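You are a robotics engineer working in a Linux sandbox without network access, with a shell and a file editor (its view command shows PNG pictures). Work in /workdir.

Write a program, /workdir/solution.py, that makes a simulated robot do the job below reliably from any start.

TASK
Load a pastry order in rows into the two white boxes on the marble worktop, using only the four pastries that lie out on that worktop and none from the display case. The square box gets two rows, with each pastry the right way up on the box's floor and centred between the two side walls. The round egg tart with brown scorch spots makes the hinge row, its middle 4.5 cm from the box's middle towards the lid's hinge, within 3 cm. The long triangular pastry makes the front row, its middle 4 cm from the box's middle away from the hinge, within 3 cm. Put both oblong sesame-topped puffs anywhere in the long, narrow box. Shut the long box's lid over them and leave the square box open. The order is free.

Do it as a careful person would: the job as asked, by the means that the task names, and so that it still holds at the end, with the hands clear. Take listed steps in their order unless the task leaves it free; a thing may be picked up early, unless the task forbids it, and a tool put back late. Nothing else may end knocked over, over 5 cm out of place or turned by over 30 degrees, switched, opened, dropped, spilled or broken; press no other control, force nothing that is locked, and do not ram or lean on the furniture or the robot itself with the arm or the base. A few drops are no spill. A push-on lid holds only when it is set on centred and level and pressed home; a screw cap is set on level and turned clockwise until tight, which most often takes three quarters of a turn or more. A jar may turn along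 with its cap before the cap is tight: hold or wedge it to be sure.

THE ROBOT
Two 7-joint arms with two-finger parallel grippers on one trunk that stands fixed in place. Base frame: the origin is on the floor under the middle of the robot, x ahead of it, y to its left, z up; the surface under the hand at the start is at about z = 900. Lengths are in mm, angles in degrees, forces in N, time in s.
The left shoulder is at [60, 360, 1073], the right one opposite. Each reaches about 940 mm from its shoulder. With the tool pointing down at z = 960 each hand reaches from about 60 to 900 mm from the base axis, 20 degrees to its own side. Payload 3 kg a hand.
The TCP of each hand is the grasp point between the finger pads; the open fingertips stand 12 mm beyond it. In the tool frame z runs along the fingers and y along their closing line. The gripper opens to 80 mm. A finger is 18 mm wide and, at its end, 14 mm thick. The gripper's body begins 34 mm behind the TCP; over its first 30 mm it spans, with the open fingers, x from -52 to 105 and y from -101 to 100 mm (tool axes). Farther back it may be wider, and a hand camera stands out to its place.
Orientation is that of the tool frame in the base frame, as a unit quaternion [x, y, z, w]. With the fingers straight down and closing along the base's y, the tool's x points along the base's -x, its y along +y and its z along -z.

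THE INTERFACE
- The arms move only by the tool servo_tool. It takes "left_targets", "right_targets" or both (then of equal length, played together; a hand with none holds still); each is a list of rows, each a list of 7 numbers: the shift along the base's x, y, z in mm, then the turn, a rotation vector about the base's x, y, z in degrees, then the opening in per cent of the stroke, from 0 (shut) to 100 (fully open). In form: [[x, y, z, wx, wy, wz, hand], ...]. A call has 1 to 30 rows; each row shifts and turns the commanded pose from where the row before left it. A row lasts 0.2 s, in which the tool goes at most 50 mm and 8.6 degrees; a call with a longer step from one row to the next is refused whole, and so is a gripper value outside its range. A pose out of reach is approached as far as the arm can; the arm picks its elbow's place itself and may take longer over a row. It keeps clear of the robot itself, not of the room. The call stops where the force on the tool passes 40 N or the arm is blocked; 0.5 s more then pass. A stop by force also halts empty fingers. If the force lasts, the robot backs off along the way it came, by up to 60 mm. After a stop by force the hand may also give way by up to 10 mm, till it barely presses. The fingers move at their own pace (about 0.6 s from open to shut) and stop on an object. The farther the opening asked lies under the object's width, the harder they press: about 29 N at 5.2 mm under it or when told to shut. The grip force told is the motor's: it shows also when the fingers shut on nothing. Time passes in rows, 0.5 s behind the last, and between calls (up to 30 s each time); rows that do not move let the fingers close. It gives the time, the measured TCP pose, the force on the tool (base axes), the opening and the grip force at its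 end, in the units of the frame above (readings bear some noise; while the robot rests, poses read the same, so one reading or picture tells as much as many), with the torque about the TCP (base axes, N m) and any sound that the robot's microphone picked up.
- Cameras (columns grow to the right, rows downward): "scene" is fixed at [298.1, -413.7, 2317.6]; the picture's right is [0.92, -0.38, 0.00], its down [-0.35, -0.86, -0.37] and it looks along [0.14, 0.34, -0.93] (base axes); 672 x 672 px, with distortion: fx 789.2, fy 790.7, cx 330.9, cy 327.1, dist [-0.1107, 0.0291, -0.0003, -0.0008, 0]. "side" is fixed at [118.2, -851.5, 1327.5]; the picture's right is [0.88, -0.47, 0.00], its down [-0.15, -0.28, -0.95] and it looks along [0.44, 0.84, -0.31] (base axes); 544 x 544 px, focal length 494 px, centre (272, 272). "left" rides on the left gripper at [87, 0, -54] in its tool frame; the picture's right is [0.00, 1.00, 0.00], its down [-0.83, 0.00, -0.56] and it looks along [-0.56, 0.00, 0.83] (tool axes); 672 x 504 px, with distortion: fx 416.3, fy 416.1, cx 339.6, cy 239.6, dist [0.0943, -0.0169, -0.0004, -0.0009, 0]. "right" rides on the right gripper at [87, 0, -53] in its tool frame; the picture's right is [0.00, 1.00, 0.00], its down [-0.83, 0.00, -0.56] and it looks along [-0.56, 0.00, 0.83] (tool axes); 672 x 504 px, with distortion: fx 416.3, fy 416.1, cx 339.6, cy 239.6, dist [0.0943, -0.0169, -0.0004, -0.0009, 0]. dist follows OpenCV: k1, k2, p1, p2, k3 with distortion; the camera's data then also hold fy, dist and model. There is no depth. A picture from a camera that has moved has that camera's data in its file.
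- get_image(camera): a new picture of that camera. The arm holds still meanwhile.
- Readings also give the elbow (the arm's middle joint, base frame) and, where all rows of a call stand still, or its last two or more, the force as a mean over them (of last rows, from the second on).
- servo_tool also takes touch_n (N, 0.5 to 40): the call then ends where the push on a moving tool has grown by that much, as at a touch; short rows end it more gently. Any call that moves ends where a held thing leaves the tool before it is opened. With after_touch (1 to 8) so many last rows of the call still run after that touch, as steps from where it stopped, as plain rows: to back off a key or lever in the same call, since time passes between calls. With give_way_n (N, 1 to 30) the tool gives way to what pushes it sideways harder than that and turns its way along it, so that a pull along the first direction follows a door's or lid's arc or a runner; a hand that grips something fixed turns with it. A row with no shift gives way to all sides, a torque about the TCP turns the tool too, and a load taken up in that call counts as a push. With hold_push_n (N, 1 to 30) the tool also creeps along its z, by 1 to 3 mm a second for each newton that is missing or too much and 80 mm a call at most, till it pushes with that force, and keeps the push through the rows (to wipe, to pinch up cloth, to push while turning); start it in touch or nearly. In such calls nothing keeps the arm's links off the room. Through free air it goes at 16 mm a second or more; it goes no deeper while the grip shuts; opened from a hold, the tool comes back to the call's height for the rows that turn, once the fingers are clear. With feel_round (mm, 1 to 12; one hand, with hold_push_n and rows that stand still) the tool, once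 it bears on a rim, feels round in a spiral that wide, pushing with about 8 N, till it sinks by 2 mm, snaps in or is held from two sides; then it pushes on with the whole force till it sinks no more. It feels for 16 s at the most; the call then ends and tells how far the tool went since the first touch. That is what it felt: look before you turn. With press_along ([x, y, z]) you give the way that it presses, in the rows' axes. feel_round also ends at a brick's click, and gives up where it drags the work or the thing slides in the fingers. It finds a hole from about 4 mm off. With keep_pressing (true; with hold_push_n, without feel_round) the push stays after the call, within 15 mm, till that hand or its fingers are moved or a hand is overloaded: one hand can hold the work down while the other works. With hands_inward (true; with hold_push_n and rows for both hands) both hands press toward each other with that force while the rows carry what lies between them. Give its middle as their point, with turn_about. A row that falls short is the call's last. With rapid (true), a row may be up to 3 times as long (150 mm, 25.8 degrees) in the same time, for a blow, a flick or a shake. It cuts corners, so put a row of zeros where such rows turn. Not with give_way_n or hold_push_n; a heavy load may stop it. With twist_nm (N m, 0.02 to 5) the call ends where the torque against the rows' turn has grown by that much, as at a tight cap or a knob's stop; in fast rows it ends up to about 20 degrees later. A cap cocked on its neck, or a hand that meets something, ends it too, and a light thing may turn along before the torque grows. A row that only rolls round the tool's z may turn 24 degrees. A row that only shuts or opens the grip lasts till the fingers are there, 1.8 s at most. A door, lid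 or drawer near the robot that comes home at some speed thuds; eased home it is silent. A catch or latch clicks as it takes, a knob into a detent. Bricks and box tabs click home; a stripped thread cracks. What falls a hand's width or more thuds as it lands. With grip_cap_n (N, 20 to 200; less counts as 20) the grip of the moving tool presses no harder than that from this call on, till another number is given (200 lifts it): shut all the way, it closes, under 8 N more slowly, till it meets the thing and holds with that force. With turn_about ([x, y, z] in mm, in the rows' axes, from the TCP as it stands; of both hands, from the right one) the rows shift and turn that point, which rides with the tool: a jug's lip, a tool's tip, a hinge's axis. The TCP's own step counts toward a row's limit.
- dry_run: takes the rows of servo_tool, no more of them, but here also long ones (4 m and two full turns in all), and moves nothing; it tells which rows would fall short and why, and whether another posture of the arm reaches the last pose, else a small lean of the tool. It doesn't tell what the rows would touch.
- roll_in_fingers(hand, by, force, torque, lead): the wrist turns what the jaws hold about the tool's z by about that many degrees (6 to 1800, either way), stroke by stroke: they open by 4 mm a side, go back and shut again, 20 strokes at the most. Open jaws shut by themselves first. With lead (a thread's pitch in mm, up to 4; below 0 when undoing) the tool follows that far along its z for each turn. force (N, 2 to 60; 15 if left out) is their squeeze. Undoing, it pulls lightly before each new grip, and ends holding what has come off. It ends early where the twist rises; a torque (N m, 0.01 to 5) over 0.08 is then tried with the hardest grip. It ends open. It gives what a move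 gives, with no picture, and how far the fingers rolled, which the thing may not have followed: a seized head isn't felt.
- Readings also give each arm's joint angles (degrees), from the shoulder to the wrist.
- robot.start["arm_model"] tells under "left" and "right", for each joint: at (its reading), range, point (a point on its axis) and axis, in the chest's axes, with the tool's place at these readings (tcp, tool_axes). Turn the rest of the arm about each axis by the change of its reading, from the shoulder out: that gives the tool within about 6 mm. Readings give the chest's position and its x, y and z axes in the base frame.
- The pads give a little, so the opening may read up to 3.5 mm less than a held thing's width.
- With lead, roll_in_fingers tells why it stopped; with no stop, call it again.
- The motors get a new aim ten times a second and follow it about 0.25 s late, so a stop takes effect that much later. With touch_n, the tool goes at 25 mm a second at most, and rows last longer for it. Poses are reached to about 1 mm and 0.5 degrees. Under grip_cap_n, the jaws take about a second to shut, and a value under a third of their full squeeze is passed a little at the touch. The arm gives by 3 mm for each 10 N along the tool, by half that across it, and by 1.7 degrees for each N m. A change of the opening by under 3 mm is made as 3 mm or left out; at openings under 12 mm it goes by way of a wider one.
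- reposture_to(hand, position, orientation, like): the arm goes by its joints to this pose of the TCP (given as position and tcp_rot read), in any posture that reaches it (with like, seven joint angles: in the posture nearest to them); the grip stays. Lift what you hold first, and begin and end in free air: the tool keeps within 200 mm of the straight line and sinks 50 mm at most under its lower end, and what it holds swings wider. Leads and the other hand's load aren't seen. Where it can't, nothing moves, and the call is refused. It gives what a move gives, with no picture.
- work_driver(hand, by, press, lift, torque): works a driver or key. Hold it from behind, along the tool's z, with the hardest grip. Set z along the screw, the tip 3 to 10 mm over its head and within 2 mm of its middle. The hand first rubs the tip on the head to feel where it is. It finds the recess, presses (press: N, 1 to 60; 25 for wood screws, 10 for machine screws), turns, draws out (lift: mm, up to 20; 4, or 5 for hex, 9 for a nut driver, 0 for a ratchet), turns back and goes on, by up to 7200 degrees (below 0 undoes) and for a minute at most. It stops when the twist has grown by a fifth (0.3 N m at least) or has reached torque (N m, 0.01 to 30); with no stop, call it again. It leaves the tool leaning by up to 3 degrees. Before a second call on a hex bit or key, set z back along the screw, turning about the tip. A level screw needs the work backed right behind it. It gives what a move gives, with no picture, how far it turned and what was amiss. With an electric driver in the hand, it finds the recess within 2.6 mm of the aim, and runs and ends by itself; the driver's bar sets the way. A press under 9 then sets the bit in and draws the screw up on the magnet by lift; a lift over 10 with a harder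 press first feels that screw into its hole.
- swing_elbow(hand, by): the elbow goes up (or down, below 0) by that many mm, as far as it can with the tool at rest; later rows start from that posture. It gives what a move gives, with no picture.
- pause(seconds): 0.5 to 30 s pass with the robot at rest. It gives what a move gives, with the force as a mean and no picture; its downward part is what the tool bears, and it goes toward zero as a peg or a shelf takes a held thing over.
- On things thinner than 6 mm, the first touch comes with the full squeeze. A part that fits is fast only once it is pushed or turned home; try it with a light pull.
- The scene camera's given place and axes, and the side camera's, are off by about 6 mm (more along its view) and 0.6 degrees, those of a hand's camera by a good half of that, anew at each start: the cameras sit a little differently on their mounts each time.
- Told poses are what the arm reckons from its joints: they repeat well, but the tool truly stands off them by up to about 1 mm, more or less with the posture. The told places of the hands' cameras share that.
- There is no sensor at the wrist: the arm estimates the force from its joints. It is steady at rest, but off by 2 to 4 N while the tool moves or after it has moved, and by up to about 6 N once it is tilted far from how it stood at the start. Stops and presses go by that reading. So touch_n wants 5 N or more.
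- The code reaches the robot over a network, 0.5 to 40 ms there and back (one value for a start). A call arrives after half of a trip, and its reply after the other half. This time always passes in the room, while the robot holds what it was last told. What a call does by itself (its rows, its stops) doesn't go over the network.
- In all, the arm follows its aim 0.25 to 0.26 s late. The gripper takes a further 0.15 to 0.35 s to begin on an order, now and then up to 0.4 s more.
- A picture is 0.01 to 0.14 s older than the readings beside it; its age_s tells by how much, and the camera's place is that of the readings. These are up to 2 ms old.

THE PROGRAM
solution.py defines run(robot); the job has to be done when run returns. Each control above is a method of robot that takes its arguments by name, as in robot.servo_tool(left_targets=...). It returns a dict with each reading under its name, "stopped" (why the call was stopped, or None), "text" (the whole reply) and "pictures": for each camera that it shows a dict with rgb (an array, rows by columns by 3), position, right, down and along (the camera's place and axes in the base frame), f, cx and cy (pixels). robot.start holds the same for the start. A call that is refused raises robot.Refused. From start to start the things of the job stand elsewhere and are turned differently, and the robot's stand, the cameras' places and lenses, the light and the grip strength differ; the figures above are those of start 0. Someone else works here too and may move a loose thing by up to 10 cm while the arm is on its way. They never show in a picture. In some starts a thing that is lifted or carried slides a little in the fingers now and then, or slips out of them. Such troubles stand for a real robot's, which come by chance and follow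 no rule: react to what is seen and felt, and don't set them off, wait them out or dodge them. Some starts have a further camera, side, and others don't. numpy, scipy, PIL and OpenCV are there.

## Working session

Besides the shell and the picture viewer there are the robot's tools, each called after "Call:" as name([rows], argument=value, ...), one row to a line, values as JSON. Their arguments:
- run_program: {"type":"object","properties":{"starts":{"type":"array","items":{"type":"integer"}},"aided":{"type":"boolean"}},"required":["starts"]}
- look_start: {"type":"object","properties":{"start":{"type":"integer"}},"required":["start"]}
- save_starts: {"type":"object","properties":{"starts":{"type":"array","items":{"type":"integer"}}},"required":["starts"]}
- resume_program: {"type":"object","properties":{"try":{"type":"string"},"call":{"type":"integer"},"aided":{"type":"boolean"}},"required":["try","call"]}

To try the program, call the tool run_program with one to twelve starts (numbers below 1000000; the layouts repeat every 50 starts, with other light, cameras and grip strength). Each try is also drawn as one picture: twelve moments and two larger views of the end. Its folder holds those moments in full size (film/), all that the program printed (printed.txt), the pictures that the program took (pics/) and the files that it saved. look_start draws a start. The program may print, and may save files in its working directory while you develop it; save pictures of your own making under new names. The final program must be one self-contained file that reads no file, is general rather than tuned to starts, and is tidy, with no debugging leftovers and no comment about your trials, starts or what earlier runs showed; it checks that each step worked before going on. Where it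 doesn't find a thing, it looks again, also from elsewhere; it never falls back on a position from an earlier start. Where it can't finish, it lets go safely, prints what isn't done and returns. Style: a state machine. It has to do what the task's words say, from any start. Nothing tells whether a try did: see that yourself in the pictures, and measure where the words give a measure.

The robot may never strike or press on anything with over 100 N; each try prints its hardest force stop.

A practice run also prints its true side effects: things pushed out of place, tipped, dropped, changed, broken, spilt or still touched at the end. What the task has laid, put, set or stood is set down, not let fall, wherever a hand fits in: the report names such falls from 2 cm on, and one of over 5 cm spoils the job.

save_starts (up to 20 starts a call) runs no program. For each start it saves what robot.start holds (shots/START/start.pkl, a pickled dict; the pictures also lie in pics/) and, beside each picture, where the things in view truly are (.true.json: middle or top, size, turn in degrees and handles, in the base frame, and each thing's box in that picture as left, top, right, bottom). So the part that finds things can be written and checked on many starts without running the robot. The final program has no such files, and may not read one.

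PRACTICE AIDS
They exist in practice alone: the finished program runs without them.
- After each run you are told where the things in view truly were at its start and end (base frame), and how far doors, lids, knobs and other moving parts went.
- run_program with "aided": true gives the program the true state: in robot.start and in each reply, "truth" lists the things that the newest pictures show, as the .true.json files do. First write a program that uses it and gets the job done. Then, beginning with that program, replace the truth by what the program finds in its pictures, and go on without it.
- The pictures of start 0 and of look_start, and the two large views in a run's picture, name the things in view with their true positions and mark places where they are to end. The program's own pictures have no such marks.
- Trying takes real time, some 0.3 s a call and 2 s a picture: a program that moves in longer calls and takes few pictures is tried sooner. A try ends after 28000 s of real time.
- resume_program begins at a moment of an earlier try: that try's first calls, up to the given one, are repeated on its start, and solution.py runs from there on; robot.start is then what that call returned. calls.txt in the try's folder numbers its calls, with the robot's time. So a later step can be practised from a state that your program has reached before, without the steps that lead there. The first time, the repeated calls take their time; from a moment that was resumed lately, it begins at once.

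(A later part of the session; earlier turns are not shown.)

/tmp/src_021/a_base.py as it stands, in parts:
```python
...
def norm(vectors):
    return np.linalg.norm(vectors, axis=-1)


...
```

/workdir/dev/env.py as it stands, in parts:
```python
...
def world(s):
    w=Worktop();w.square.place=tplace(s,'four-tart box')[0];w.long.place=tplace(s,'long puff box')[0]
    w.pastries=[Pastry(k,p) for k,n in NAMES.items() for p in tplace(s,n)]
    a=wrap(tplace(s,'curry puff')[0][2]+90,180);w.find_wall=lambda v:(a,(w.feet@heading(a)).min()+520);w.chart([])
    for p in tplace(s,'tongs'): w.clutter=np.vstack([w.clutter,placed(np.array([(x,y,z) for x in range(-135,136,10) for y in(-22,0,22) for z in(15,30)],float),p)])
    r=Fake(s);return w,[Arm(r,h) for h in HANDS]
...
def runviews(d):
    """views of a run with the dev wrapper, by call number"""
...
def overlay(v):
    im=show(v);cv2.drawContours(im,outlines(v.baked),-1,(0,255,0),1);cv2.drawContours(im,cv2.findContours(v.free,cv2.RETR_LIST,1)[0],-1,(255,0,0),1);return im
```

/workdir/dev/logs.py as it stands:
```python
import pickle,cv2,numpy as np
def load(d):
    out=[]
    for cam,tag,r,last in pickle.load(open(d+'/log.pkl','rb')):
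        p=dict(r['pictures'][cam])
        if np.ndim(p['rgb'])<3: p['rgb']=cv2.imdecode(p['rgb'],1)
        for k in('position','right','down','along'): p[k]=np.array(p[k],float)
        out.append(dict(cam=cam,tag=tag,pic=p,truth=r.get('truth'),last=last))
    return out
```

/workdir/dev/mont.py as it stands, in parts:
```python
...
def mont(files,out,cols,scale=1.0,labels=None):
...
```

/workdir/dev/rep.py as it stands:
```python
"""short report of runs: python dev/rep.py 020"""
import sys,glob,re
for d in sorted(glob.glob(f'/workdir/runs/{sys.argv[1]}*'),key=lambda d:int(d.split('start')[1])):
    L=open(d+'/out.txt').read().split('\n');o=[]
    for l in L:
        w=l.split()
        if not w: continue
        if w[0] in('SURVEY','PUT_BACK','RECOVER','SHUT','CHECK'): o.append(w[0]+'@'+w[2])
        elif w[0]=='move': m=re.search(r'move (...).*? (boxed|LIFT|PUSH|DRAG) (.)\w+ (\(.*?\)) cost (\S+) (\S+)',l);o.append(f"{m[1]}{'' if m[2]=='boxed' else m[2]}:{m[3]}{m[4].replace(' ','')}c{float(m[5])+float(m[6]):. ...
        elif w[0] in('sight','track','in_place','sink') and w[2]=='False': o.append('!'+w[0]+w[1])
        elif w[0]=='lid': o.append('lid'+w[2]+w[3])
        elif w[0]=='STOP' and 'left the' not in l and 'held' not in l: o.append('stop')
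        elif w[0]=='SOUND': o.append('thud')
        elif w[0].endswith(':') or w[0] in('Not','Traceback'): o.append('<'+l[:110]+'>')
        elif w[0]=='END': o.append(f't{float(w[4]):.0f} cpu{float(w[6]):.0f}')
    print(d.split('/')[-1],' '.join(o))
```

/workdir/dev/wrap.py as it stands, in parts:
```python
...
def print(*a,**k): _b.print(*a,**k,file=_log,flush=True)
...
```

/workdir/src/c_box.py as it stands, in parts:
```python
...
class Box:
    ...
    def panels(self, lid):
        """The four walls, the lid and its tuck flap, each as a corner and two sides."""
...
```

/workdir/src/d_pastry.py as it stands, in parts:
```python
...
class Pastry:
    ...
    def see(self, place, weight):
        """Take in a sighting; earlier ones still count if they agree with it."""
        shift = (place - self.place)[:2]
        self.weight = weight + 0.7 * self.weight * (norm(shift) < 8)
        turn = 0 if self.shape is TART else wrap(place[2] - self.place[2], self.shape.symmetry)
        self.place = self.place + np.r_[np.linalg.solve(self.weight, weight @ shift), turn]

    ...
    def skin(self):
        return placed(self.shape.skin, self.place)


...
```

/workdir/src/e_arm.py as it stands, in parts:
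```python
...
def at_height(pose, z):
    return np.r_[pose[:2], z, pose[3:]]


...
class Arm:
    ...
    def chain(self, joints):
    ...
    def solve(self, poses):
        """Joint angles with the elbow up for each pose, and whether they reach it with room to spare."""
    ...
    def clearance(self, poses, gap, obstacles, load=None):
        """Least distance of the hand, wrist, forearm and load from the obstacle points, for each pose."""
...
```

```bash
cd /workdir && python dev/rep.py 025; grep -h "pinch\|sink\|STOP" runs/025_start4/out.txt | cut -c1-80; grep -A22 "move.*DRAG" runs/025_start4/out.txt | grep "move\|sight\|SLIDE\|  >" | cut -c1-150 | tail -12
```

```text
025_start4 SURVEY@0 ses:l(-18,0)c8 sesLIFT:r(0,0)c1 ses:l(-18,0)c8 SHUT@275 thud lid2[-0.0] triDRAG:l(-33,0)c9 stop triDRAG:l(-25,0)c6 triDRAG:l(-25,0)c4 tri:l(0,0)c6 !sink#453 tri:l(0,0)c8 !track#494 PUT_BACK@494 tri:l(0,0)c10 triPUSH:l(-13,0)c12 egg:l(-13,0)c5 CHECK@633 t837 cpu126
    sink #114 True 921.0 42.7 2.0
  pinch 1.26 gap 42.5
    sink #181 True 921.0 42.7 1.9
  pinch 1.42 gap 42.5
    sink #244 True 920.7 42.2 1.6
  pinch 1.66 gap 42.0
    STOP stopped in row 10 (left hand): the force on the tool changed by as much
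    sink #453 False 926.8 66.7 1.9
    sink #485 True 915.8 67.4 2.2
  pinch 2.04 gap 67.2
  pinch 1.82 gap 67.2
    sink #531 True 916.3 67.0 1.9
  pinch 2.00 gap 66.7
    sink #605 True 921.2 65.8 1.9
  pinch 1.10 gap 65.5
  sight #405 tri True 0.90 [466.4 353.6 266.9] err [-1.6  0.6 -0.1] z 918 tilt 0
    >406 l [458, 354, 974, -18, -25, 0] off 0.3 0.2 el 9 F [0.6 1.2 1.8] gap 16.6 sq 0.0
SLIDE call 406 t=572
    >407 l [458, 354, 955, -18, -25, 0] off 0.5 0.2 el 15 F [1.1 2.3 1.6] gap 16.6 sq 0.0
    >425 l [462, 424, 943, -18, -25, 0] off 1.0 0.5 el 38 F [ 1.1 -0.8  4.5] gap 16.6 sq 0.1
    >426 l [462, 424, 943, -18, -25, 0] off 1.0 0.5 el 38 F [ 1.3 -1.   4.5] gap 16.8 sq 0.1
    >427 l [462, 424, 973, -18, -25, 0] off 1.0 0.4 el 33 F [1.2 1.9 0.3] gap 16.6 sq 0.2
    >428 l [446, 429, 1009, -18, -25, 0] off 0.7 0.5 el 33 F [2.2 0.7 0.1] gap 16.6 sq 0.1
  sight #433 tri True 0.88 [471.5 421.3 266.8] err [-1.5  0.3  0.8] z 918 tilt 0
  move triangular pastry boxed left (0, 0) cost 1.7 4.7 [471.5 421.3 266.8] -> [644.4 255.2  86.5] cpu 1
  sight #436 tri True 0.83 [472.4 420.7 266.1] err [-0.6 -0.3  0.1] z 918 tilt 0
    >437 l [473, 424, 947, -94, 0, 0] off 0.6 0.4 el 2 F [0.7 0.5 1.8] gap 79.9 sq 0.1
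```

Call:
run_program(starts=[0,15,8,10,36,19], aided=true)

```text
start 0: the program ran to its end; ended at 563 s after 431 calls; force stops 0; side effects: none; picture: runs/026_start0/film.png
truly, at the start (base frame, mm): portuguese egg tart middle [656.0, 321.0, 915.0], turned -117.0 degrees; four-tart box top [636.0, 88.0, 901.0], turned -86.0 degrees; curry puff middle [471.0, 408.0, 918.0], turned -86.0 degrees; sesame pork puff middle [664.0, -48.0, 919.0], turned -162.0 degrees; long puff box top [705.0, -308.0, 901.0], turned -86.0 degrees; sesame pork puff middle [474.0, -285.0, 919.0], turned -87.0 degrees; long puff box lid middle [762.0, -304.0, 1008.0], turned to 98.0 degrees (shut 0.0, open 115.0); four-tart box lid middle [767.0, 97.0, 1038.0], turned to 115.0 degrees (shut 0.0, open 115.0); four-tart box middle [636.0, 88.0, 925.0], turned -86.0 degrees; long puff box middle [705.0, -308.0, 926.0], turned -86.0 degrees
truly, at the end (base frame, mm): portuguese egg tart middle [682.0, 92.0, 919.0], turned -53.0 degrees; four-tart box top [636.0, 88.0, 901.0], turned -86.0 degrees; curry puff middle [600.0, 80.0, 922.0], turned -84.0 degrees; sesame pork puff middle [704.0, -272.0, 923.0], turned -175.0 degrees; sesame pork puff middle [708.0, -347.0, 923.0], turned -179.0 degrees; long puff box lid middle [700.0, -308.0, 952.0], turned to -0.0 degrees (shut 0.0, open 115.0)
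truly, parts that move: long puff box lid turns from 0 (shut) to 115 (open) degrees: 98 at the start, -0 to 98 on the way, -0 at the end; four-tart box lid turns from 0 (shut) to 115 (open) degrees: 115 at the start, 115 to 115 on the way, 115 at the end

start 15: the program ran to its end; ended at 699 s after 503 calls; force stops 0; side effects: tart box was pushed out of place; picture: runs/026_start15/film.png
truly, at the start (base frame, mm): portuguese egg tart middle [649.0, 440.0, 915.0], turned 10.0 degrees; four-tart box top [608.0, 282.0, 901.0], turned -12.0 degrees; curry puff middle [432.0, 372.0, 918.0], turned -94.0 degrees; sesame pork puff middle [543.0, -154.0, 919.0], turned 155.0 degrees; long puff box top [638.0, -6.0, 901.0], turned 96.0 degrees; sesame pork puff middle [412.0, -177.0, 919.0], turned 138.0 degrees; long puff box lid middle [581.0, -13.0, 1008.0], turned to 98.0 degrees (shut 0.0, open 115.0); long puff box middle [638.0, -6.0, 926.0], turned 96.0 degrees; four-tart box lid middle [636.0, 410.0, 1038.0], turned to 115.0 degrees (shut 0.0, open 115.0); tongs middle [544.0, -307.0, 915.0], turned -4.0 degrees; four-tart box middle [608.0, 282.0, 925.0], turned -12.0 degrees
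truly, at the end (base frame, mm): portuguese egg tart middle [649.0, 440.0, 915.0], turned 10.0 degrees; four-tart box top [689.0, 300.0, 901.0], turned 7.0 degrees; curry puff middle [698.0, 264.0, 922.0], turned 9.0 degrees; sesame pork puff middle [632.0, 31.0, 923.0], turned 6.0 degrees; sesame pork puff middle [640.0, -44.0, 923.0], turned 4.0 degrees; long puff box lid middle [643.0, -6.0, 952.0], turned to -0.0 degrees (shut 0.0, open 115.0)
truly, parts that move: long puff box lid turns from 0 (shut) to 115 (open) degrees: 98 at the start, -0 to 98 on the way, -0 at the end; four-tart box lid turns from 0 (shut) to 115 (open) degrees: 115 at the start, 114.5 to 115 on the way, 114.6 at the end

start 8: the program ran to its end; ended at 750 s after 567 calls; force stops 0; side effects: none; picture: runs/026_start8/film.png
truly, at the start (base frame, mm): portuguese egg tart middle [616.0, 612.0, 915.0], turned -100.0 degrees; four-tart box top [610.0, 386.0, 901.0], turned 83.0 degrees; curry puff middle [428.0, 460.0, 918.0], turned -84.0 degrees; sesame pork puff middle [508.0, -100.0, 919.0], turned -44.0 degrees; long puff box top [661.0, 152.0, 901.0], turned 22.0 degrees; sesame pork puff middle [658.0, -60.0, 919.0], turned 29.0 degrees; long puff box lid middle [640.0, 205.0, 1008.0], turned to 98.0 degrees (shut 0.0, open 115.0); four-tart box lid middle [480.0, 402.0, 1038.0], turned to 115.0 degrees (shut 0.0, open 115.0); four-tart box middle [610.0, 386.0, 925.0], turned 83.0 degrees; tongs middle [659.0, -210.0, 915.0], turned 6.0 degrees; long puff box middle [661.0, 152.0, 926.0], turned 22.0 degrees
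truly, at the end (base frame, mm): portuguese egg tart middle [564.0, 391.0, 919.0], turned 154.0 degrees; four-tart box top [610.0, 386.0, 901.0], turned 83.0 degrees; curry puff middle [648.0, 378.0, 922.0], turned -97.0 degrees; sesame pork puff middle [697.0, 168.0, 923.0], turned -70.0 degrees; long puff box top [661.0, 152.0, 901.0], turned 22.0 degrees; sesame pork puff middle [628.0, 136.0, 923.0], turned 111.0 degrees; long puff box lid middle [663.0, 147.0, 952.0], turned to -0.0 degrees (shut 0.0, open 115.0); four-tart box lid middle [480.0, 402.0, 1038.0], turned to 115.0 degrees (shut 0.0, open 115.0)
truly, parts that move: long puff box lid turns from 0 (shut) to 115 (open) degrees: 98 at the start, -0 to 98 on the way, -0 at the end; four-tart box lid turns from 0 (shut) to 115 (open) degrees: 115 at the start, 115 to 115 on the way, 115 at the end

start 10: the program ran to its end; ended at 791 s after 573 calls; force stops 0; side effects: none; picture: runs/026_start10/film.png
truly, at the start (base frame, mm): portuguese egg tart middle [593.0, 569.0, 915.0], turned 107.0 degrees; four-tart box top [506.0, 330.0, 901.0], turned -2.0 degrees; curry puff middle [486.0, 546.0, 918.0], turned -84.0 degrees; sesame pork puff middle [552.0, -114.0, 919.0], turned 145.0 degrees; long puff box top [572.0, 109.0, 901.0], turned 114.0 degrees; sesame pork puff middle [402.0, -4.0, 919.0], turned 152.0 degrees; long puff box lid middle [519.0, 86.0, 1008.0], turned to 98.0 degrees (shut 0.0, open 115.0); four-tart box lid middle [512.0, 461.0, 1038.0], turned to 115.0 degrees (shut 0.0, open 115.0); four-tart box middle [506.0, 330.0, 925.0], turned -2.0 degrees; long puff box middle [572.0, 109.0, 926.0], turned 114.0 degrees; tongs middle [584.0, -270.0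, 915.0], turned 6.0 degrees
truly, at the end (base frame, mm): portuguese egg tart middle [509.0, 370.0, 919.0], turned -88.0 degrees; four-tart box top [506.0, 330.0, 901.0], turned -2.0 degrees; curry puff middle [509.0, 291.0, 922.0], turned 1.0 degrees; sesame pork puff middle [588.0, 74.0, 923.0], turned -155.0 degrees; sesame pork puff middle [559.0, 141.0, 923.0], turned -158.0 degrees; long puff box lid middle [577.0, 111.0, 952.0], turned to -0.0 degrees (shut 0.0, open 115.0); four-tart box lid middle [512.0, 461.0, 1038.0], turned to 115.0 degrees (shut 0.0, open 115.0)
truly, parts that move: long puff box lid turns from 0 (shut) to 115 (open) degrees: 98 at the start, -0 to 98 on the way, -0 at the end; four-tart box lid turns from 0 (shut) to 115 (open) degrees: 115 at the start, 115 to 115 on the way, 115 at the end

start 36: the program ran to its end; ended at 995 s after 727 calls; force stops 0; side effects: none; picture: runs/026_start36/film.png
truly, at the start (base frame, mm): portuguese egg tart middle [549.0, 481.0, 915.0], turned -65.0 degrees; four-tart box top [637.0, 119.0, 901.0], turned 90.0 degrees; curry puff middle [410.0, 171.0, 918.0], turned -87.0 degrees; sesame pork puff middle [470.0, -137.0, 919.0], turned 46.0 degrees; long puff box top [670.0, -126.0, 901.0], turned 151.0 degrees; sesame pork puff middle [637.0, -351.0, 919.0], turned 155.0 degrees; long puff box lid middle [642.0, -177.0, 1008.0], turned to 98.0 degrees (shut 0.0, open 115.0); four-tart box lid middle [506.0, 120.0, 1038.0], turned to 115.0 degrees (shut 0.0, open 115.0); four-tart box middle [637.0, 119.0, 925.0], turned 90.0 degrees; tongs middle [598.0, -532.0, 915.0], turned 3.0 degrees; long puff box middle [670.0, -126.0, 926.0], turned 151.0 degrees
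truly, at the end (base frame, mm): portuguese egg tart middle [581.0, 121.0, 919.0], turned 146.0 degrees; four-tart box top [627.0, 122.0, 901.0], turned 90.0 degrees; curry puff middle [667.0, 123.0, 922.0], turned -89.0 degrees; sesame pork puff middle [638.0, -108.0, 923.0], turned -119.0 degrees; sesame pork puff middle [703.0, -145.0, 923.0], turned 60.0 degrees; long puff box lid middle [673.0, -121.0, 952.0], turned to -0.0 degrees (shut 0.0, open 115.0)
truly, parts that move: long puff box lid turns from 0 (shut) to 115 (open) degrees: 98 at the start, -0 to 98 on the way, -0 at the end; four-tart box lid turns from 0 (shut) to 115 (open) degrees: 115 at the start, 115 to 115 on the way, 115 at the end

start 19: the program ran to its end; ended at 591 s after 424 calls; force stops 0; side effects: none; picture: runs/026_start19/film.png
truly, at the start (base frame, mm): portuguese egg tart middle [267.0, 730.0, 915.0], turned 33.0 degrees; four-tart box top [465.0, 539.0, 901.0], turned 42.0 degrees; curry puff middle [121.0, 732.0, 918.0], turned -49.0 degrees; sesame pork puff middle [574.0, 290.0, 919.0], turned -47.0 degrees; long puff box top [673.0, 327.0, 901.0], turned -43.0 degrees; sesame pork puff middle [484.0, 219.0, 919.0], turned 46.0 degrees; long puff box lid middle [712.0, 369.0, 1008.0], turned to 98.0 degrees (shut 0.0, open 115.0); four-tart box lid middle [376.0, 635.0, 1038.0], turned to 115.0 degrees (shut 0.0, open 115.0); four-tart box middle [465.0, 539.0, 925.0], turned 42.0 degrees; tongs middle [797.0, 134.0, 915.0], turned 41.0 degrees; long puff box middle [673.0, 327.0, 926.0], turned -43.0 degrees
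truly, at the end (base frame, mm): portuguese egg tart middle [434.0, 574.0, 919.0], turned -175.0 degrees; four-tart box top [465.0, 539.0, 901.0], turned 42.0 degrees; curry puff middle [494.0, 515.0, 922.0], turned 47.0 degrees; sesame pork puff middle [645.0, 354.0, 923.0], turned 47.0 degrees; sesame pork puff middle [700.0, 298.0, 923.0], turned 39.0 degrees; long puff box lid middle [669.0, 323.0, 952.0], turned to -0.0 degrees (shut 0.0, open 115.0); four-tart box lid middle [376.0, 635.0, 1038.0], turned to 115.0 degrees (shut 0.0, open 115.0)
truly, parts that move: long puff box lid turns from 0 (shut) to 115 (open) degrees: 98 at the start, -0 to 98 on the way, -0 at the end; four-tart box lid turns from 0 (shut) to 115 (open) degrees: 115 at the start, 115 to 115 on the way, 115 at the end
```

```bash
cd /workdir; python dev/rep.py 026; grep -h "STOP" runs/026*/out.txt | cut -c30-90 | sort | uniq -c
```

```text
026_start0 SURVEY@0 ses:r(-18,0)c8 sesDRAG:r(0,0)c0 ses:r(-18,-5)c13 SHUT@236 thud lid2[-0.0] tri:l(0,0)c6 triPUSH:l(0,0)c0 egg:l(-5,0)c2 CHECK@414 t563 cpu75
026_start8 SURVEY@0 ses:r(-18,0)c8 ses:r(-18,5)c13 ses:r(-18,5)c15 !track#201 PUT_BACK@201 ses:r(-25,5)c16 SHUT@276 thud lid0[-0.0] triDRAG:l(-13,0)c2 triDRAG:l(-13,0)c2 triDRAG:l(-13,0)c2 tri:l(0,0)c6 triPUSH:l(-9,0)c6 egg:l(-13,0)c5 CHECK@551 t750 cpu105
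026_start10 SURVEY@0 ses:l(-18,0)c9 ses:r(-18,0)c9 ses:r(-18,0)c9 SHUT@230 thud lid1[-0.0] triDRAG:l(-25,0)c5 stop triDRAG:l(-33,0)c6 stop triDRAG:l(33,0)c6 tri:l(0,0)c6 !sink#412 tri:l(0,0)c8 triPUSH:l(-5,0)c2 egg:l(25,0)c13 CHECK@556 t791 cpu164
026_start15 SURVEY@0 ses:l(-18,0)c9 ses:l(-25,0)c13 SHUT@229 lid0[-0.0] tri:l(-5,0)c13 !track#329 PUT_BACK@329 <PUT_BACK: the left arm was held up> RECOVER@335 stop SURVEY@347 tri:l(0,0)c6 triPUSH:l(0,0)c1 CHECK@487 <Not done: 1 egg tart not in its place.> t699 cpu97
026_start19 SURVEY@0 ses:l(-18,0)c9 sesDRAG:l(0,0)c0 ses:l(-18,0)c8 SHUT@227 thud lid0[-0.0] tri:l(0,0)c6 triPUSH:l(0,0)c1 egg:l(-18,0)c7 CHECK@410 t591 cpu106
026_start36 SURVEY@0 ses:l(-18,0)c9 sesPUSH:r(0,0)c0 ses:l(-18,-5)c13 SHUT@263 thud lid1[-0.0] triDRAG:l(0,0)c0 triDRAG:l(0,0)c0 tri:l(-5,0)c7 !track#420 PUT_BACK@420 SURVEY@440 tri:l(-5,0)c8 triPUSH:r(-5,0)c2 stop triPUSH:r(-9,0)c6 triPUSH:r(-5,0)c5 stop triPUSH:r(-9,0)c7 egg:l(-18,0)c7 CHECK@710 t995 cpu165
      1  the held thing left the tool; the commanded pose is now the 
      1 eft hand): the force on the tool changed by as much as was as
      2 ft hand): the force on the tool changed by as much as was ask
      6 ft hand): the held thing left the tool; the commanded pose is
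      2 ght hand): the arm was blocked (forearm on something outside)
      1 ght hand): the held thing left the tool; the commanded pose i
```

```bash
cd /workdir && dev/lg 026_start15 296 347 | cut -c1-140; dev/lg 026_start36 408 440 x; dev/lg 026_start8 190 215 x;  dev/lg 025_start4 488 505 x
```

```text
 >296 l [432, 375, 947, -94, -5, 0] off 0.6 0.4 el 1 F [1.3 0.6 1.3] gap 79.9 sq 0.1
 sight #297 tri True 0.87 [431.5 372. 265.9] err [-0.5 -0. -0.1] z 918 tilt 0
 >298 l [432, 375, 947, -94, -5, 0] off 0.6 0.3 el 1 F [0.8 0.9 0.7] gap 79.9 sq 0.0
GRIP call 298 t=422
 >299 l [432, 375, 917, -94, -5, 0] off 1.0 0.4 el 1 F [ 1.3 -0.8 0.6] gap 79.9 sq 0.0
 >302 l [432, 375, 944, -94, -5, 0] off 1.0 0.4 el 1 F [ 1.1 0.4 -1.1] gap 74.9 sq 0.1
 sink #315 True 919.3 67.3 2.8
 pinch 2.84 gap 67.0
CARRY call 320 t=442
 >321 l [432, 375, 933, -94, -5, 0] off 0.5 0.4 el 2 F [ 1. -0.2 -0.7] gap 67.0 sq 2.7
 track #322 True 0.95 z 933 tilt 0 err [-3.7 1.7 1.9] z 933 tilt 0
 >323 l [432, 378, 987, -94, -5, 0] off 0.9 0.4 el 3 F [1.6 0.9 1.5] gap 67.0 sq 2.9
 track #324 True 0.92 z 987 tilt 0 err [-3.4 1.8 1.9] z 987 tilt 0
 ~328 l [601, 264, 992, -12, -5, 0] n 3 top 992 off 0.1 0.3 8s gap 67.0 sq 1.8
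SET_DOWN call 328 t=453
 track #329 False 0.02 z 991 tilt 0 err [-4.7 -0.1 0.7] z 977 tilt 60
PUT_BACK call 329 t=453
 pinch 1.96 gap 67.0
 >334 l [601, 264, 992, -13, -5, 0] off 0.1 0.0 el 1 F [-1. 1.8 0.7] gap 67.0 sq 2.3
 STOP stopped (left hand): the held thing left the tool; the commanded pose is now the measured
PUT_BACK: the left arm was held up
RECOVER call 335 t=461
 STOP stopped in row 12 (left hand): the force on the tool changed by as much as was asked; the
 >336 l [535, 310, 921, -44, -5, 0] off 10.6 0.2 el 0 F [3.3 0.7 1.1] gap 65.9 sq 0.1
 >341 l [534, 311, 1001, -44, -5, 0] off 0.9 0.0 el 2 F [ 1.6 2. -0.7] gap 79.9 sq 0.0
 ~347 l [350, 650, 1360, 45, 13, 0] n 5 top 1360 off 0.4 0.2 9s gap 79.9 sq 0.1
SURVEY call 347 t=482
 found [('ses', [634.0, 33.0, 186.0]), ('ses', [641.0, -45.0, 186.0]), ('tri', [487.0, 353.0, 318.0]), ('egg', [649.0, 440.0, 14.0])] [array
CARRY call 408 t=602
 track #411 True 0.93 z 933 tilt 1 err [4.5 0.7 0.9] z 933 tilt 2
 track #413 True 0.89 z 987 tilt 2 err [3.4 1.2 0. ] z 988 tilt 2
SET_DOWN call 419 t=618
 track #420 False 0.00 z 992 tilt 2 err [ 150.3 -291.8 -11.1] z 918 tilt 0
PUT_BACK call 420 t=618
 pinch 0.04 gap 65.8
RELEASE call 424 t=623
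LOCATE call 426 t=626
 in_place #431 True 0.50 [ 0.2 -1.5 -0.2] err [ 1.5 0.3 -0.2] z 901 tilt 0
 sight #431 tri False 0.00 [659.5 119.2 89.8] err [ 151.5 -288.8 168.8] z 918 tilt 0
 sight #435 tri False 0.00 [659.5 119.2 89.8] err [ 151.5 -288.8 168.8] z 918 tilt 0
 sight #440 tri False 0.00 [659.5 119.2 89.8] err [ 151.5 -288.8 168.8] z 918 tilt 0
SURVEY call 440 t=644
 found [('ses', [637.0, -109.0, 240.0]), ('ses', [705.0, -145.0, 240.0]), ('egg', [554.0, 486.0, -1.0]), ('tri', [508.0, 408.0, 281.0])] [array([638.5, 120.7, 90. ]), arr
CARRY call 190 t=276
 track #192 True 0.90 z 934 tilt 0 err [-0.6 -1.6 0.3] z 935 tilt 0
 track #194 True 0.83 z 985 tilt 0 err [-0.2 -2. 0.3] z 986 tilt 0
SET_DOWN call 197 t=285
 track #198 True 0.77 z 992 tilt 0 err [-1.2 -1.8 0.6] z 993 tilt 0
 in_place #198 True 0.41 [-0.6 0.2 -0.1] err [ 0.6 0.7 -0.1] z 901 tilt 0
 track #201 False 0.28 z 954 tilt 0 err [-1.4 -1.3 -0.4] z 952 tilt 13
PUT_BACK call 201 t=289
 pinch 1.40 gap 42.5
RELEASE call 211 t=304
LOCATE call 215 t=308
CARRY call 490 t=654
 track #492 True 0.92 z 934 tilt 1 err [ 3.9 -0.4 0.3] z 933 tilt 4
 track #494 False 0.02 z 988 tilt 1 err [ 5. 3.3 -8.7] z 975 tilt 55
PUT_BACK call 494 t=658
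 pinch 1.82 gap 67.2
RELEASE call 499 t=668
LOCATE call 503 t=672
```

```bash
cd /workdir && cat > dev/see.py <<'E'
"""python dev/see.py RUN n n-1 ...   (n-k: k-th view before the one at or before call n)"""
exec(open('/workdir/dev/env.py').read())
ims=[];lab=[]
for a in sys.argv[1:]:
    if 'start' in a: V=runviews(a);K=list(V);continue
    n,*k=map(int,a.split('-'));n=K[max(i for i,m in enumerate(K) if m<=n)-sum(k)]
    ims.append(overlay(V[n]()));lab.append(str(n))
mont(ims,'/tmp/m.png',3 if len(ims) in(3,5,6) else 4,0.6 if len(ims) in(3,5,6) else 0.5,lab)
E
python dev/see.py 026_start15 329-1 329 026_start36 420-1 420 026_start8 201-1 201 025_start4 494-1 494
```

```text
(no output)
```

View /tmp/m.png

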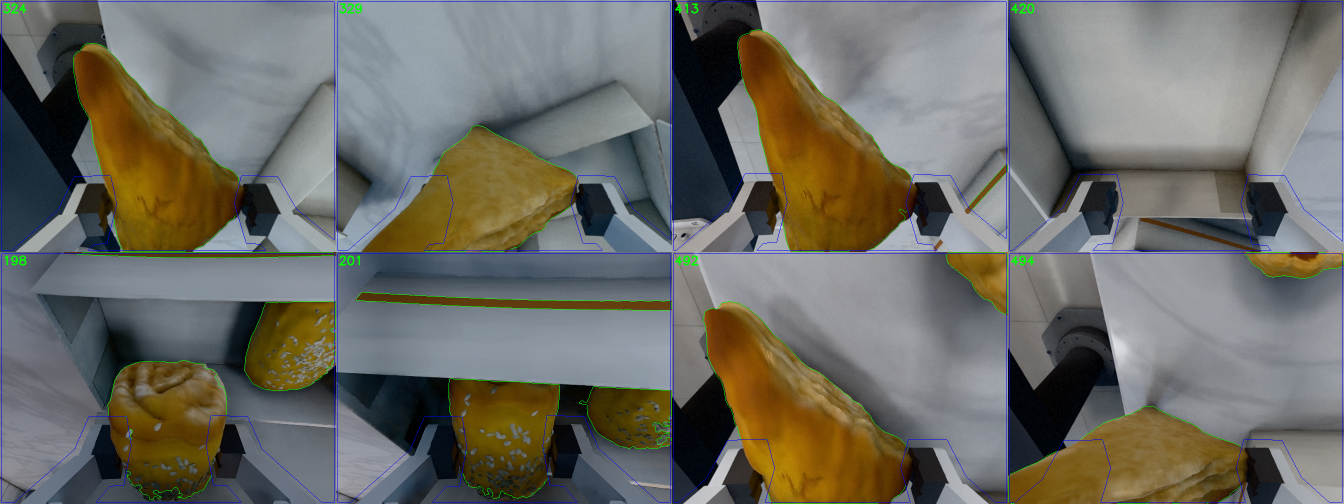

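```bash
cd /workdir && grep -h "^tri" runs/021_*/out.txt | sed 's/: .*| \([0-9.]* [0-9.]* dx\)/\1/' | cut -c1-150 | head -24; grep found runs/026_start15/out.txt | tail -2 | cut -c150-260; python - <<'E'
import re
L=open('/workdir/runs/026_start36/out.txt').read().split('\n')
i=[k for k,l in enumerate(L) if 'forearm' in l][0]
print('\n'.join(l[:150] for l in L[i-9:i+6]))
for d in ('026_start10','025_start4'):
    L=open(f'/workdir/runs/{d}/out.txt').read().split('\n')
    for i in [k for k,l in enumerate(L) if 'force on' in l][:1]: print('\n'.join(l[:150] for l in L[i-2:i+2]))
E
dev/lg 025_start4 494 510 | cut -c1-140
```

```text
tri w 66 16 -12 67.2 2.2 dx 0 z18 tilt 0 | 2.0 dz -1 tilt 0
tri w 66 16 -8 66.6 2.0 dx 1 z18 tilt 0 | 2.5 dz -1 tilt 0
tri w 66 16 -4 67.2 2.5 dx 0 z18 tilt 0 | 2.1 dz -1 tilt 0
tri w 66 16 0 66.6 2.3 dx -1 z18 tilt 0 | 2.2 dz 0 tilt 0
tri w 66 16 4 66.6 2.6 dx 0 z18 tilt 0 | 2.3 dz -2 tilt 0
tri w 64 16 -3 65.6 3.2 dx 0 z18 tilt 0 | 2.9 dz -1 tilt 0
tri w 68 16 -3 69.1 2.0 dx 0 z18 tilt 0 | 1.4 dz -2 tilt 11
tri w 66 14 -3 66.6 2.4 dx 0 z18 tilt 0 | 2.4 dz -1 tilt 0
tri w 66 19 -3 66.6 1.9 dx -0 z17 tilt 2 | 0.0 dz -16 tilt 0
tri c 66 16 -3 66.2 2.3 dx 0 z18 tilt 0 | 2.1 dz 0 tilt 0
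tri c 66 14 -3 64.6 3.4 dx -1 z18 tilt 0 | 3.2 dz 0 tilt 0
tri w 66 16 -3 66.9 2.5 dx -0 z18 tilt 0 | 2.2 dz -1 tilt 0
tri w 66 16 -12 66.9 2.9 dx 0 z18 tilt 0 | 3.1 dz -1 tilt 0
tri w 66 16 -8 67.3 3.2 dx 0 z18 tilt 0 | 3.1 dz 0 tilt 0
tri w 66 16 -4 66.9 3.4 dx -1 z18 tilt 0 | 3.2 dz -1 tilt 0
tri w 66 16 0 66.9 3.0 dx -1 z18 tilt 0 | 3.1 dz -2 tilt 0
tri w 66 16 4 66.9 3.5 dx -0 z18 tilt 0 | 3.4 dz -1 tilt 0
tri w 64 16 -3 65.4 4.5 dx 1 z18 tilt 0 | 4.3 dz -1 tilt 0
tri w 68 16 -3 68.8 2.3 dx 1 z18 tilt 0 | 2.0 dz -1 tilt 0
tri w 66 14 -3 66.9 2.9 dx -0 z18 tilt 0 | 3.1 dz 0 tilt 0
tri w 66 19 -3 66.9 3.1 dx 0 z18 tilt 0 | 3.0 dz 0 tilt 0
tri c 66 16 -3 66.9 3.3 dx -0 z18 tilt 0 | 2.9 dz 0 tilt 0
tri c 66 14 -3 66.5 3.2 dx 0 z18 tilt 0 | 3.0 dz 0 tilt 0
tri w 66 16 -3 66.9 3.9 dx -0 z18 tilt 0 | 3.0 dz -1 tilt 0
 299.5, 366.8]), array([637.1,  -5.9,  96.7])] 1495 [(array([ 7.1, -3.9, -7.3]), array([-0.2, -0.1, -0.1])), (a
 301.7, 366.9]), array([637.1,  -5.9,  96.7])] 1499 [(array([ 7.1, -3.9, -7.3]), array([-0.2, -0.1, -0.1])), (a
  move triangular pastry PUSH right (-5, 0) cost 1.5 0.0 [656.6 119.4 268.9] -> [680.5 118.9 269.8] cpu 0
APPROACH call 568 t=815
    ~574 l [350, 650, 1360, 45, 13, 0] n 5 top 1360 off 0.2 0.2 8s gap 79.5 sq 0.0
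    ~581 r [607, 120, 996, 179, -5, 0] n 6 top 1299 off 0.6 0.2 10s gap 79.8 sq 0.0
  sight #584 tri True 0.61 [656.9 118.8 268.2] err [-0.1 -1.2 -0.8] z 922 tilt 0
    >585 r [604, 120, 956, 178, -5, 0] off 0.8 0.2 el 6 F [-0.2 -0.2 -0.5] gap 33.6 sq 0.2
  sight #586 tri True 0.58 [657.1 118.7 268.4] err [ 0.1 -1.3 -0.6] z 922 tilt 0
    >587 r [604, 120, 956, 178, -5, 0] off 0.5 0.1 el 6 F [-0.1 -0.3 -0.7] gap 33.6 sq 0.1
SLIDE call 587 t=838
    STOP stopped in row 4 (right hand): the arm was blocked (forearm on something outside); the com
    >588 r [604, 120, 926, 178, -5, 0] off 27.8 1.5 el 6 F [ 0.  -1.2 -1.4] gap 33.6 sq 0.0
RELEASE call 588 t=840
    >589 r [606, 125, 983, 178, -4, 1] off 2.1 0.2 el 7 F [-0.7 -0.9 -1.5] gap 33.6 sq 0.0
    >590 r [606, 125, 983, 178, -4, 1] off 0.4 0.2 el 7 F [-0.8 -1.2 -1.3] gap 33.6 sq 0.1
    >591 r [606, 125, 1023, 178, -4, 1] off 0.5 0.1 el 8 F [-0.6 -1.3 -2.1] gap 33.6 sq 0.1
SLIDE call 299 t=432
    >300 l [479, 544, 955, -84, -25, 0] off 0.8 0.1 el 1 F [-1.   1.   0.1] gap 16.5 sq 0.1
    STOP stopped in row 5 (left hand): the force on the tool changed by as much as was asked; the c
    >318 l [379, 559, 943, -84, -25, 0] off 78.1 0.4 el 1 F [-1.6 -0.2  3.6] gap 16.2 sq 0.1
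SLIDE call 344 t=484
    >345 l [466, 308, 955, -33, -33, 0] off 0.9 0.3 el 17 F [1.6 2.  0.9] gap 15.8 sq 0.1
    STOP stopped in row 10 (left hand): the force on the tool changed by as much as was asked; the 
    >361 l [440, 435, 944, -33, -33, 0] off 69.8 0.3 el 30 F [1.1 2.4 1.3] gap 16.1 sq 0.4
 track #494 False 0.02 z 988 tilt 1 err [ 5. 3.3 -8.7] z 975 tilt 55
PUT_BACK call 494 t=658
 pinch 1.82 gap 67.2
 >499 l [474, 423, 919, -94, 0, 0] off 0.5 0.2 el 1 F [2.3 1.4 2.4] gap 67.2 sq 2.1
RELEASE call 499 t=668
 >502 l [474, 423, 949, -94, 0, 0] off 0.9 0.2 el 1 F [ 2. -0.1 0.9] gap 77.3 sq 0.0
 >503 l [474, 423, 989, -94, 0, 0] off 1.1 0.3 el 1 F [ 1.5 -0.7 -0.4] gap 77.3 sq 0.2
LOCATE call 503 t=672
 ~505 l [485, 467, 1019, -120, -15, 0] n 1 top 1019 off 0.3 0.1 3s gap 77.3 sq 0.0
 sight #508 tri True 0.89 [472.8 422.7 266.6] err [ 0.8 -0.3 0.6] z 918 tilt 0
CHOOSE call 508 t=678
 move triangular pastry boxed left (0, 0) cost 1.7 8.7 [472.8 422.7 266.6] -> [644.4 255.2 86.5] cpu 1
APPROACH call 508 t=678
 ~510 l [473, 426, 985, -93, 0, 0] n 1 top 985 off 0.2 0.2 4s gap 79.9 sq 0.0
```

```bash
cd /workdir && grep -B3 -A1 forearm runs/026_start36/out.txt | tail -5 | cut -c1-140; grep -n "^58[78]" runs/026_start36/calls.txt | cut -c1-400; cat > /tmp/w.py <<'E'
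exec(open('/workdir/dev/env.py').read())
w,arms=world(36);arm=arms[1];w.long.lid=0
pose=np.array([604,120,953,178,-5,0.]);j,ok=arm.solve(pose[None]);tcp,axes,piv,axl=arm.chain(j)
print(j,piv[0],axl[0,4],sep='\n');ob=w.square.skin(w.square.panels(115)[4:])
print(arm.clearance(np.array([pose,at_height(pose,926)]),34,ob))
wr=piv[0,5];back=(piv[0,3]-wr)/norm(piv[0,3]-wr)
for t in(0,50,100,150,200): q=wr+back*t;i=norm(ob-q).argmin();print(t,q,ob[i],norm(ob[i]-q))
E
python /tmp/w.py; ls runs/026_start36/film | head -20
```

```text
  sight #620 tri True 0.59 [646.4 121.1 268.3] err [ 0.4 -0.9 -0.7] z 922 tilt 0
    >621 r [593, 123, 956, 178, -5, 0] off 0.7 0.4 el 5 F [-0.5  0.3  0.2] gap 33.6 sq 0.0
SLIDE call 621 t=872
    STOP stopped in row 4 (right hand): the arm was blocked (forearm on something outside); the com
    >622 r [593, 123, 926, 178, -5, 0] off 28.3 1.2 el 6 F [-1.2 -1.2 -1.1] gap 33.6 sq 0.0
587:587 838.0 s servo_tool
588:588 839.5 s servo_tool
[[  40.63   40.89    0.     74.93    3.65   67.89 -138.87]]
[[  60.03 -359.91 1073.1 ]
 [  60.03 -359.91 1073.1 ]
 [ 217.01 -225.23 1311.98]
 [ 264.4  -184.6  1258.01]
 [ 554.03   63.76 1164.97]
 [ 554.03   63.76 1164.97]
 [ 612.73  119.71 1052.62]]
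[ 0.68  0.59 -0.44]
[23.09 11.12]
0 [ 554.03   63.76 1164.97] [ 490.32   61.32 1119.87] 78.09262327080522
50 [ 517.15   32.14 1176.82] [ 490.32   34.   1119.87] 62.97817843477193
100 [ 480.28    0.52 1188.66] [ 469.03   25.   1118.21] 75.42338018064876
150 [ 443.4   -31.1  1200.51] [ 469.03   25.   1118.21] 102.84021794506045
200 [ 406.53  -62.72 1212.35] [ 469.03   25.   1118.21] 143.05081116897026
00_0s.png
01_36s.png
02_69s.png
03_123s.png
04_179s.png
05_229s.png
06_320s.png
07_395s.png
08_573s.png
09_791s.png
10_878s.png
11_995s.png
```

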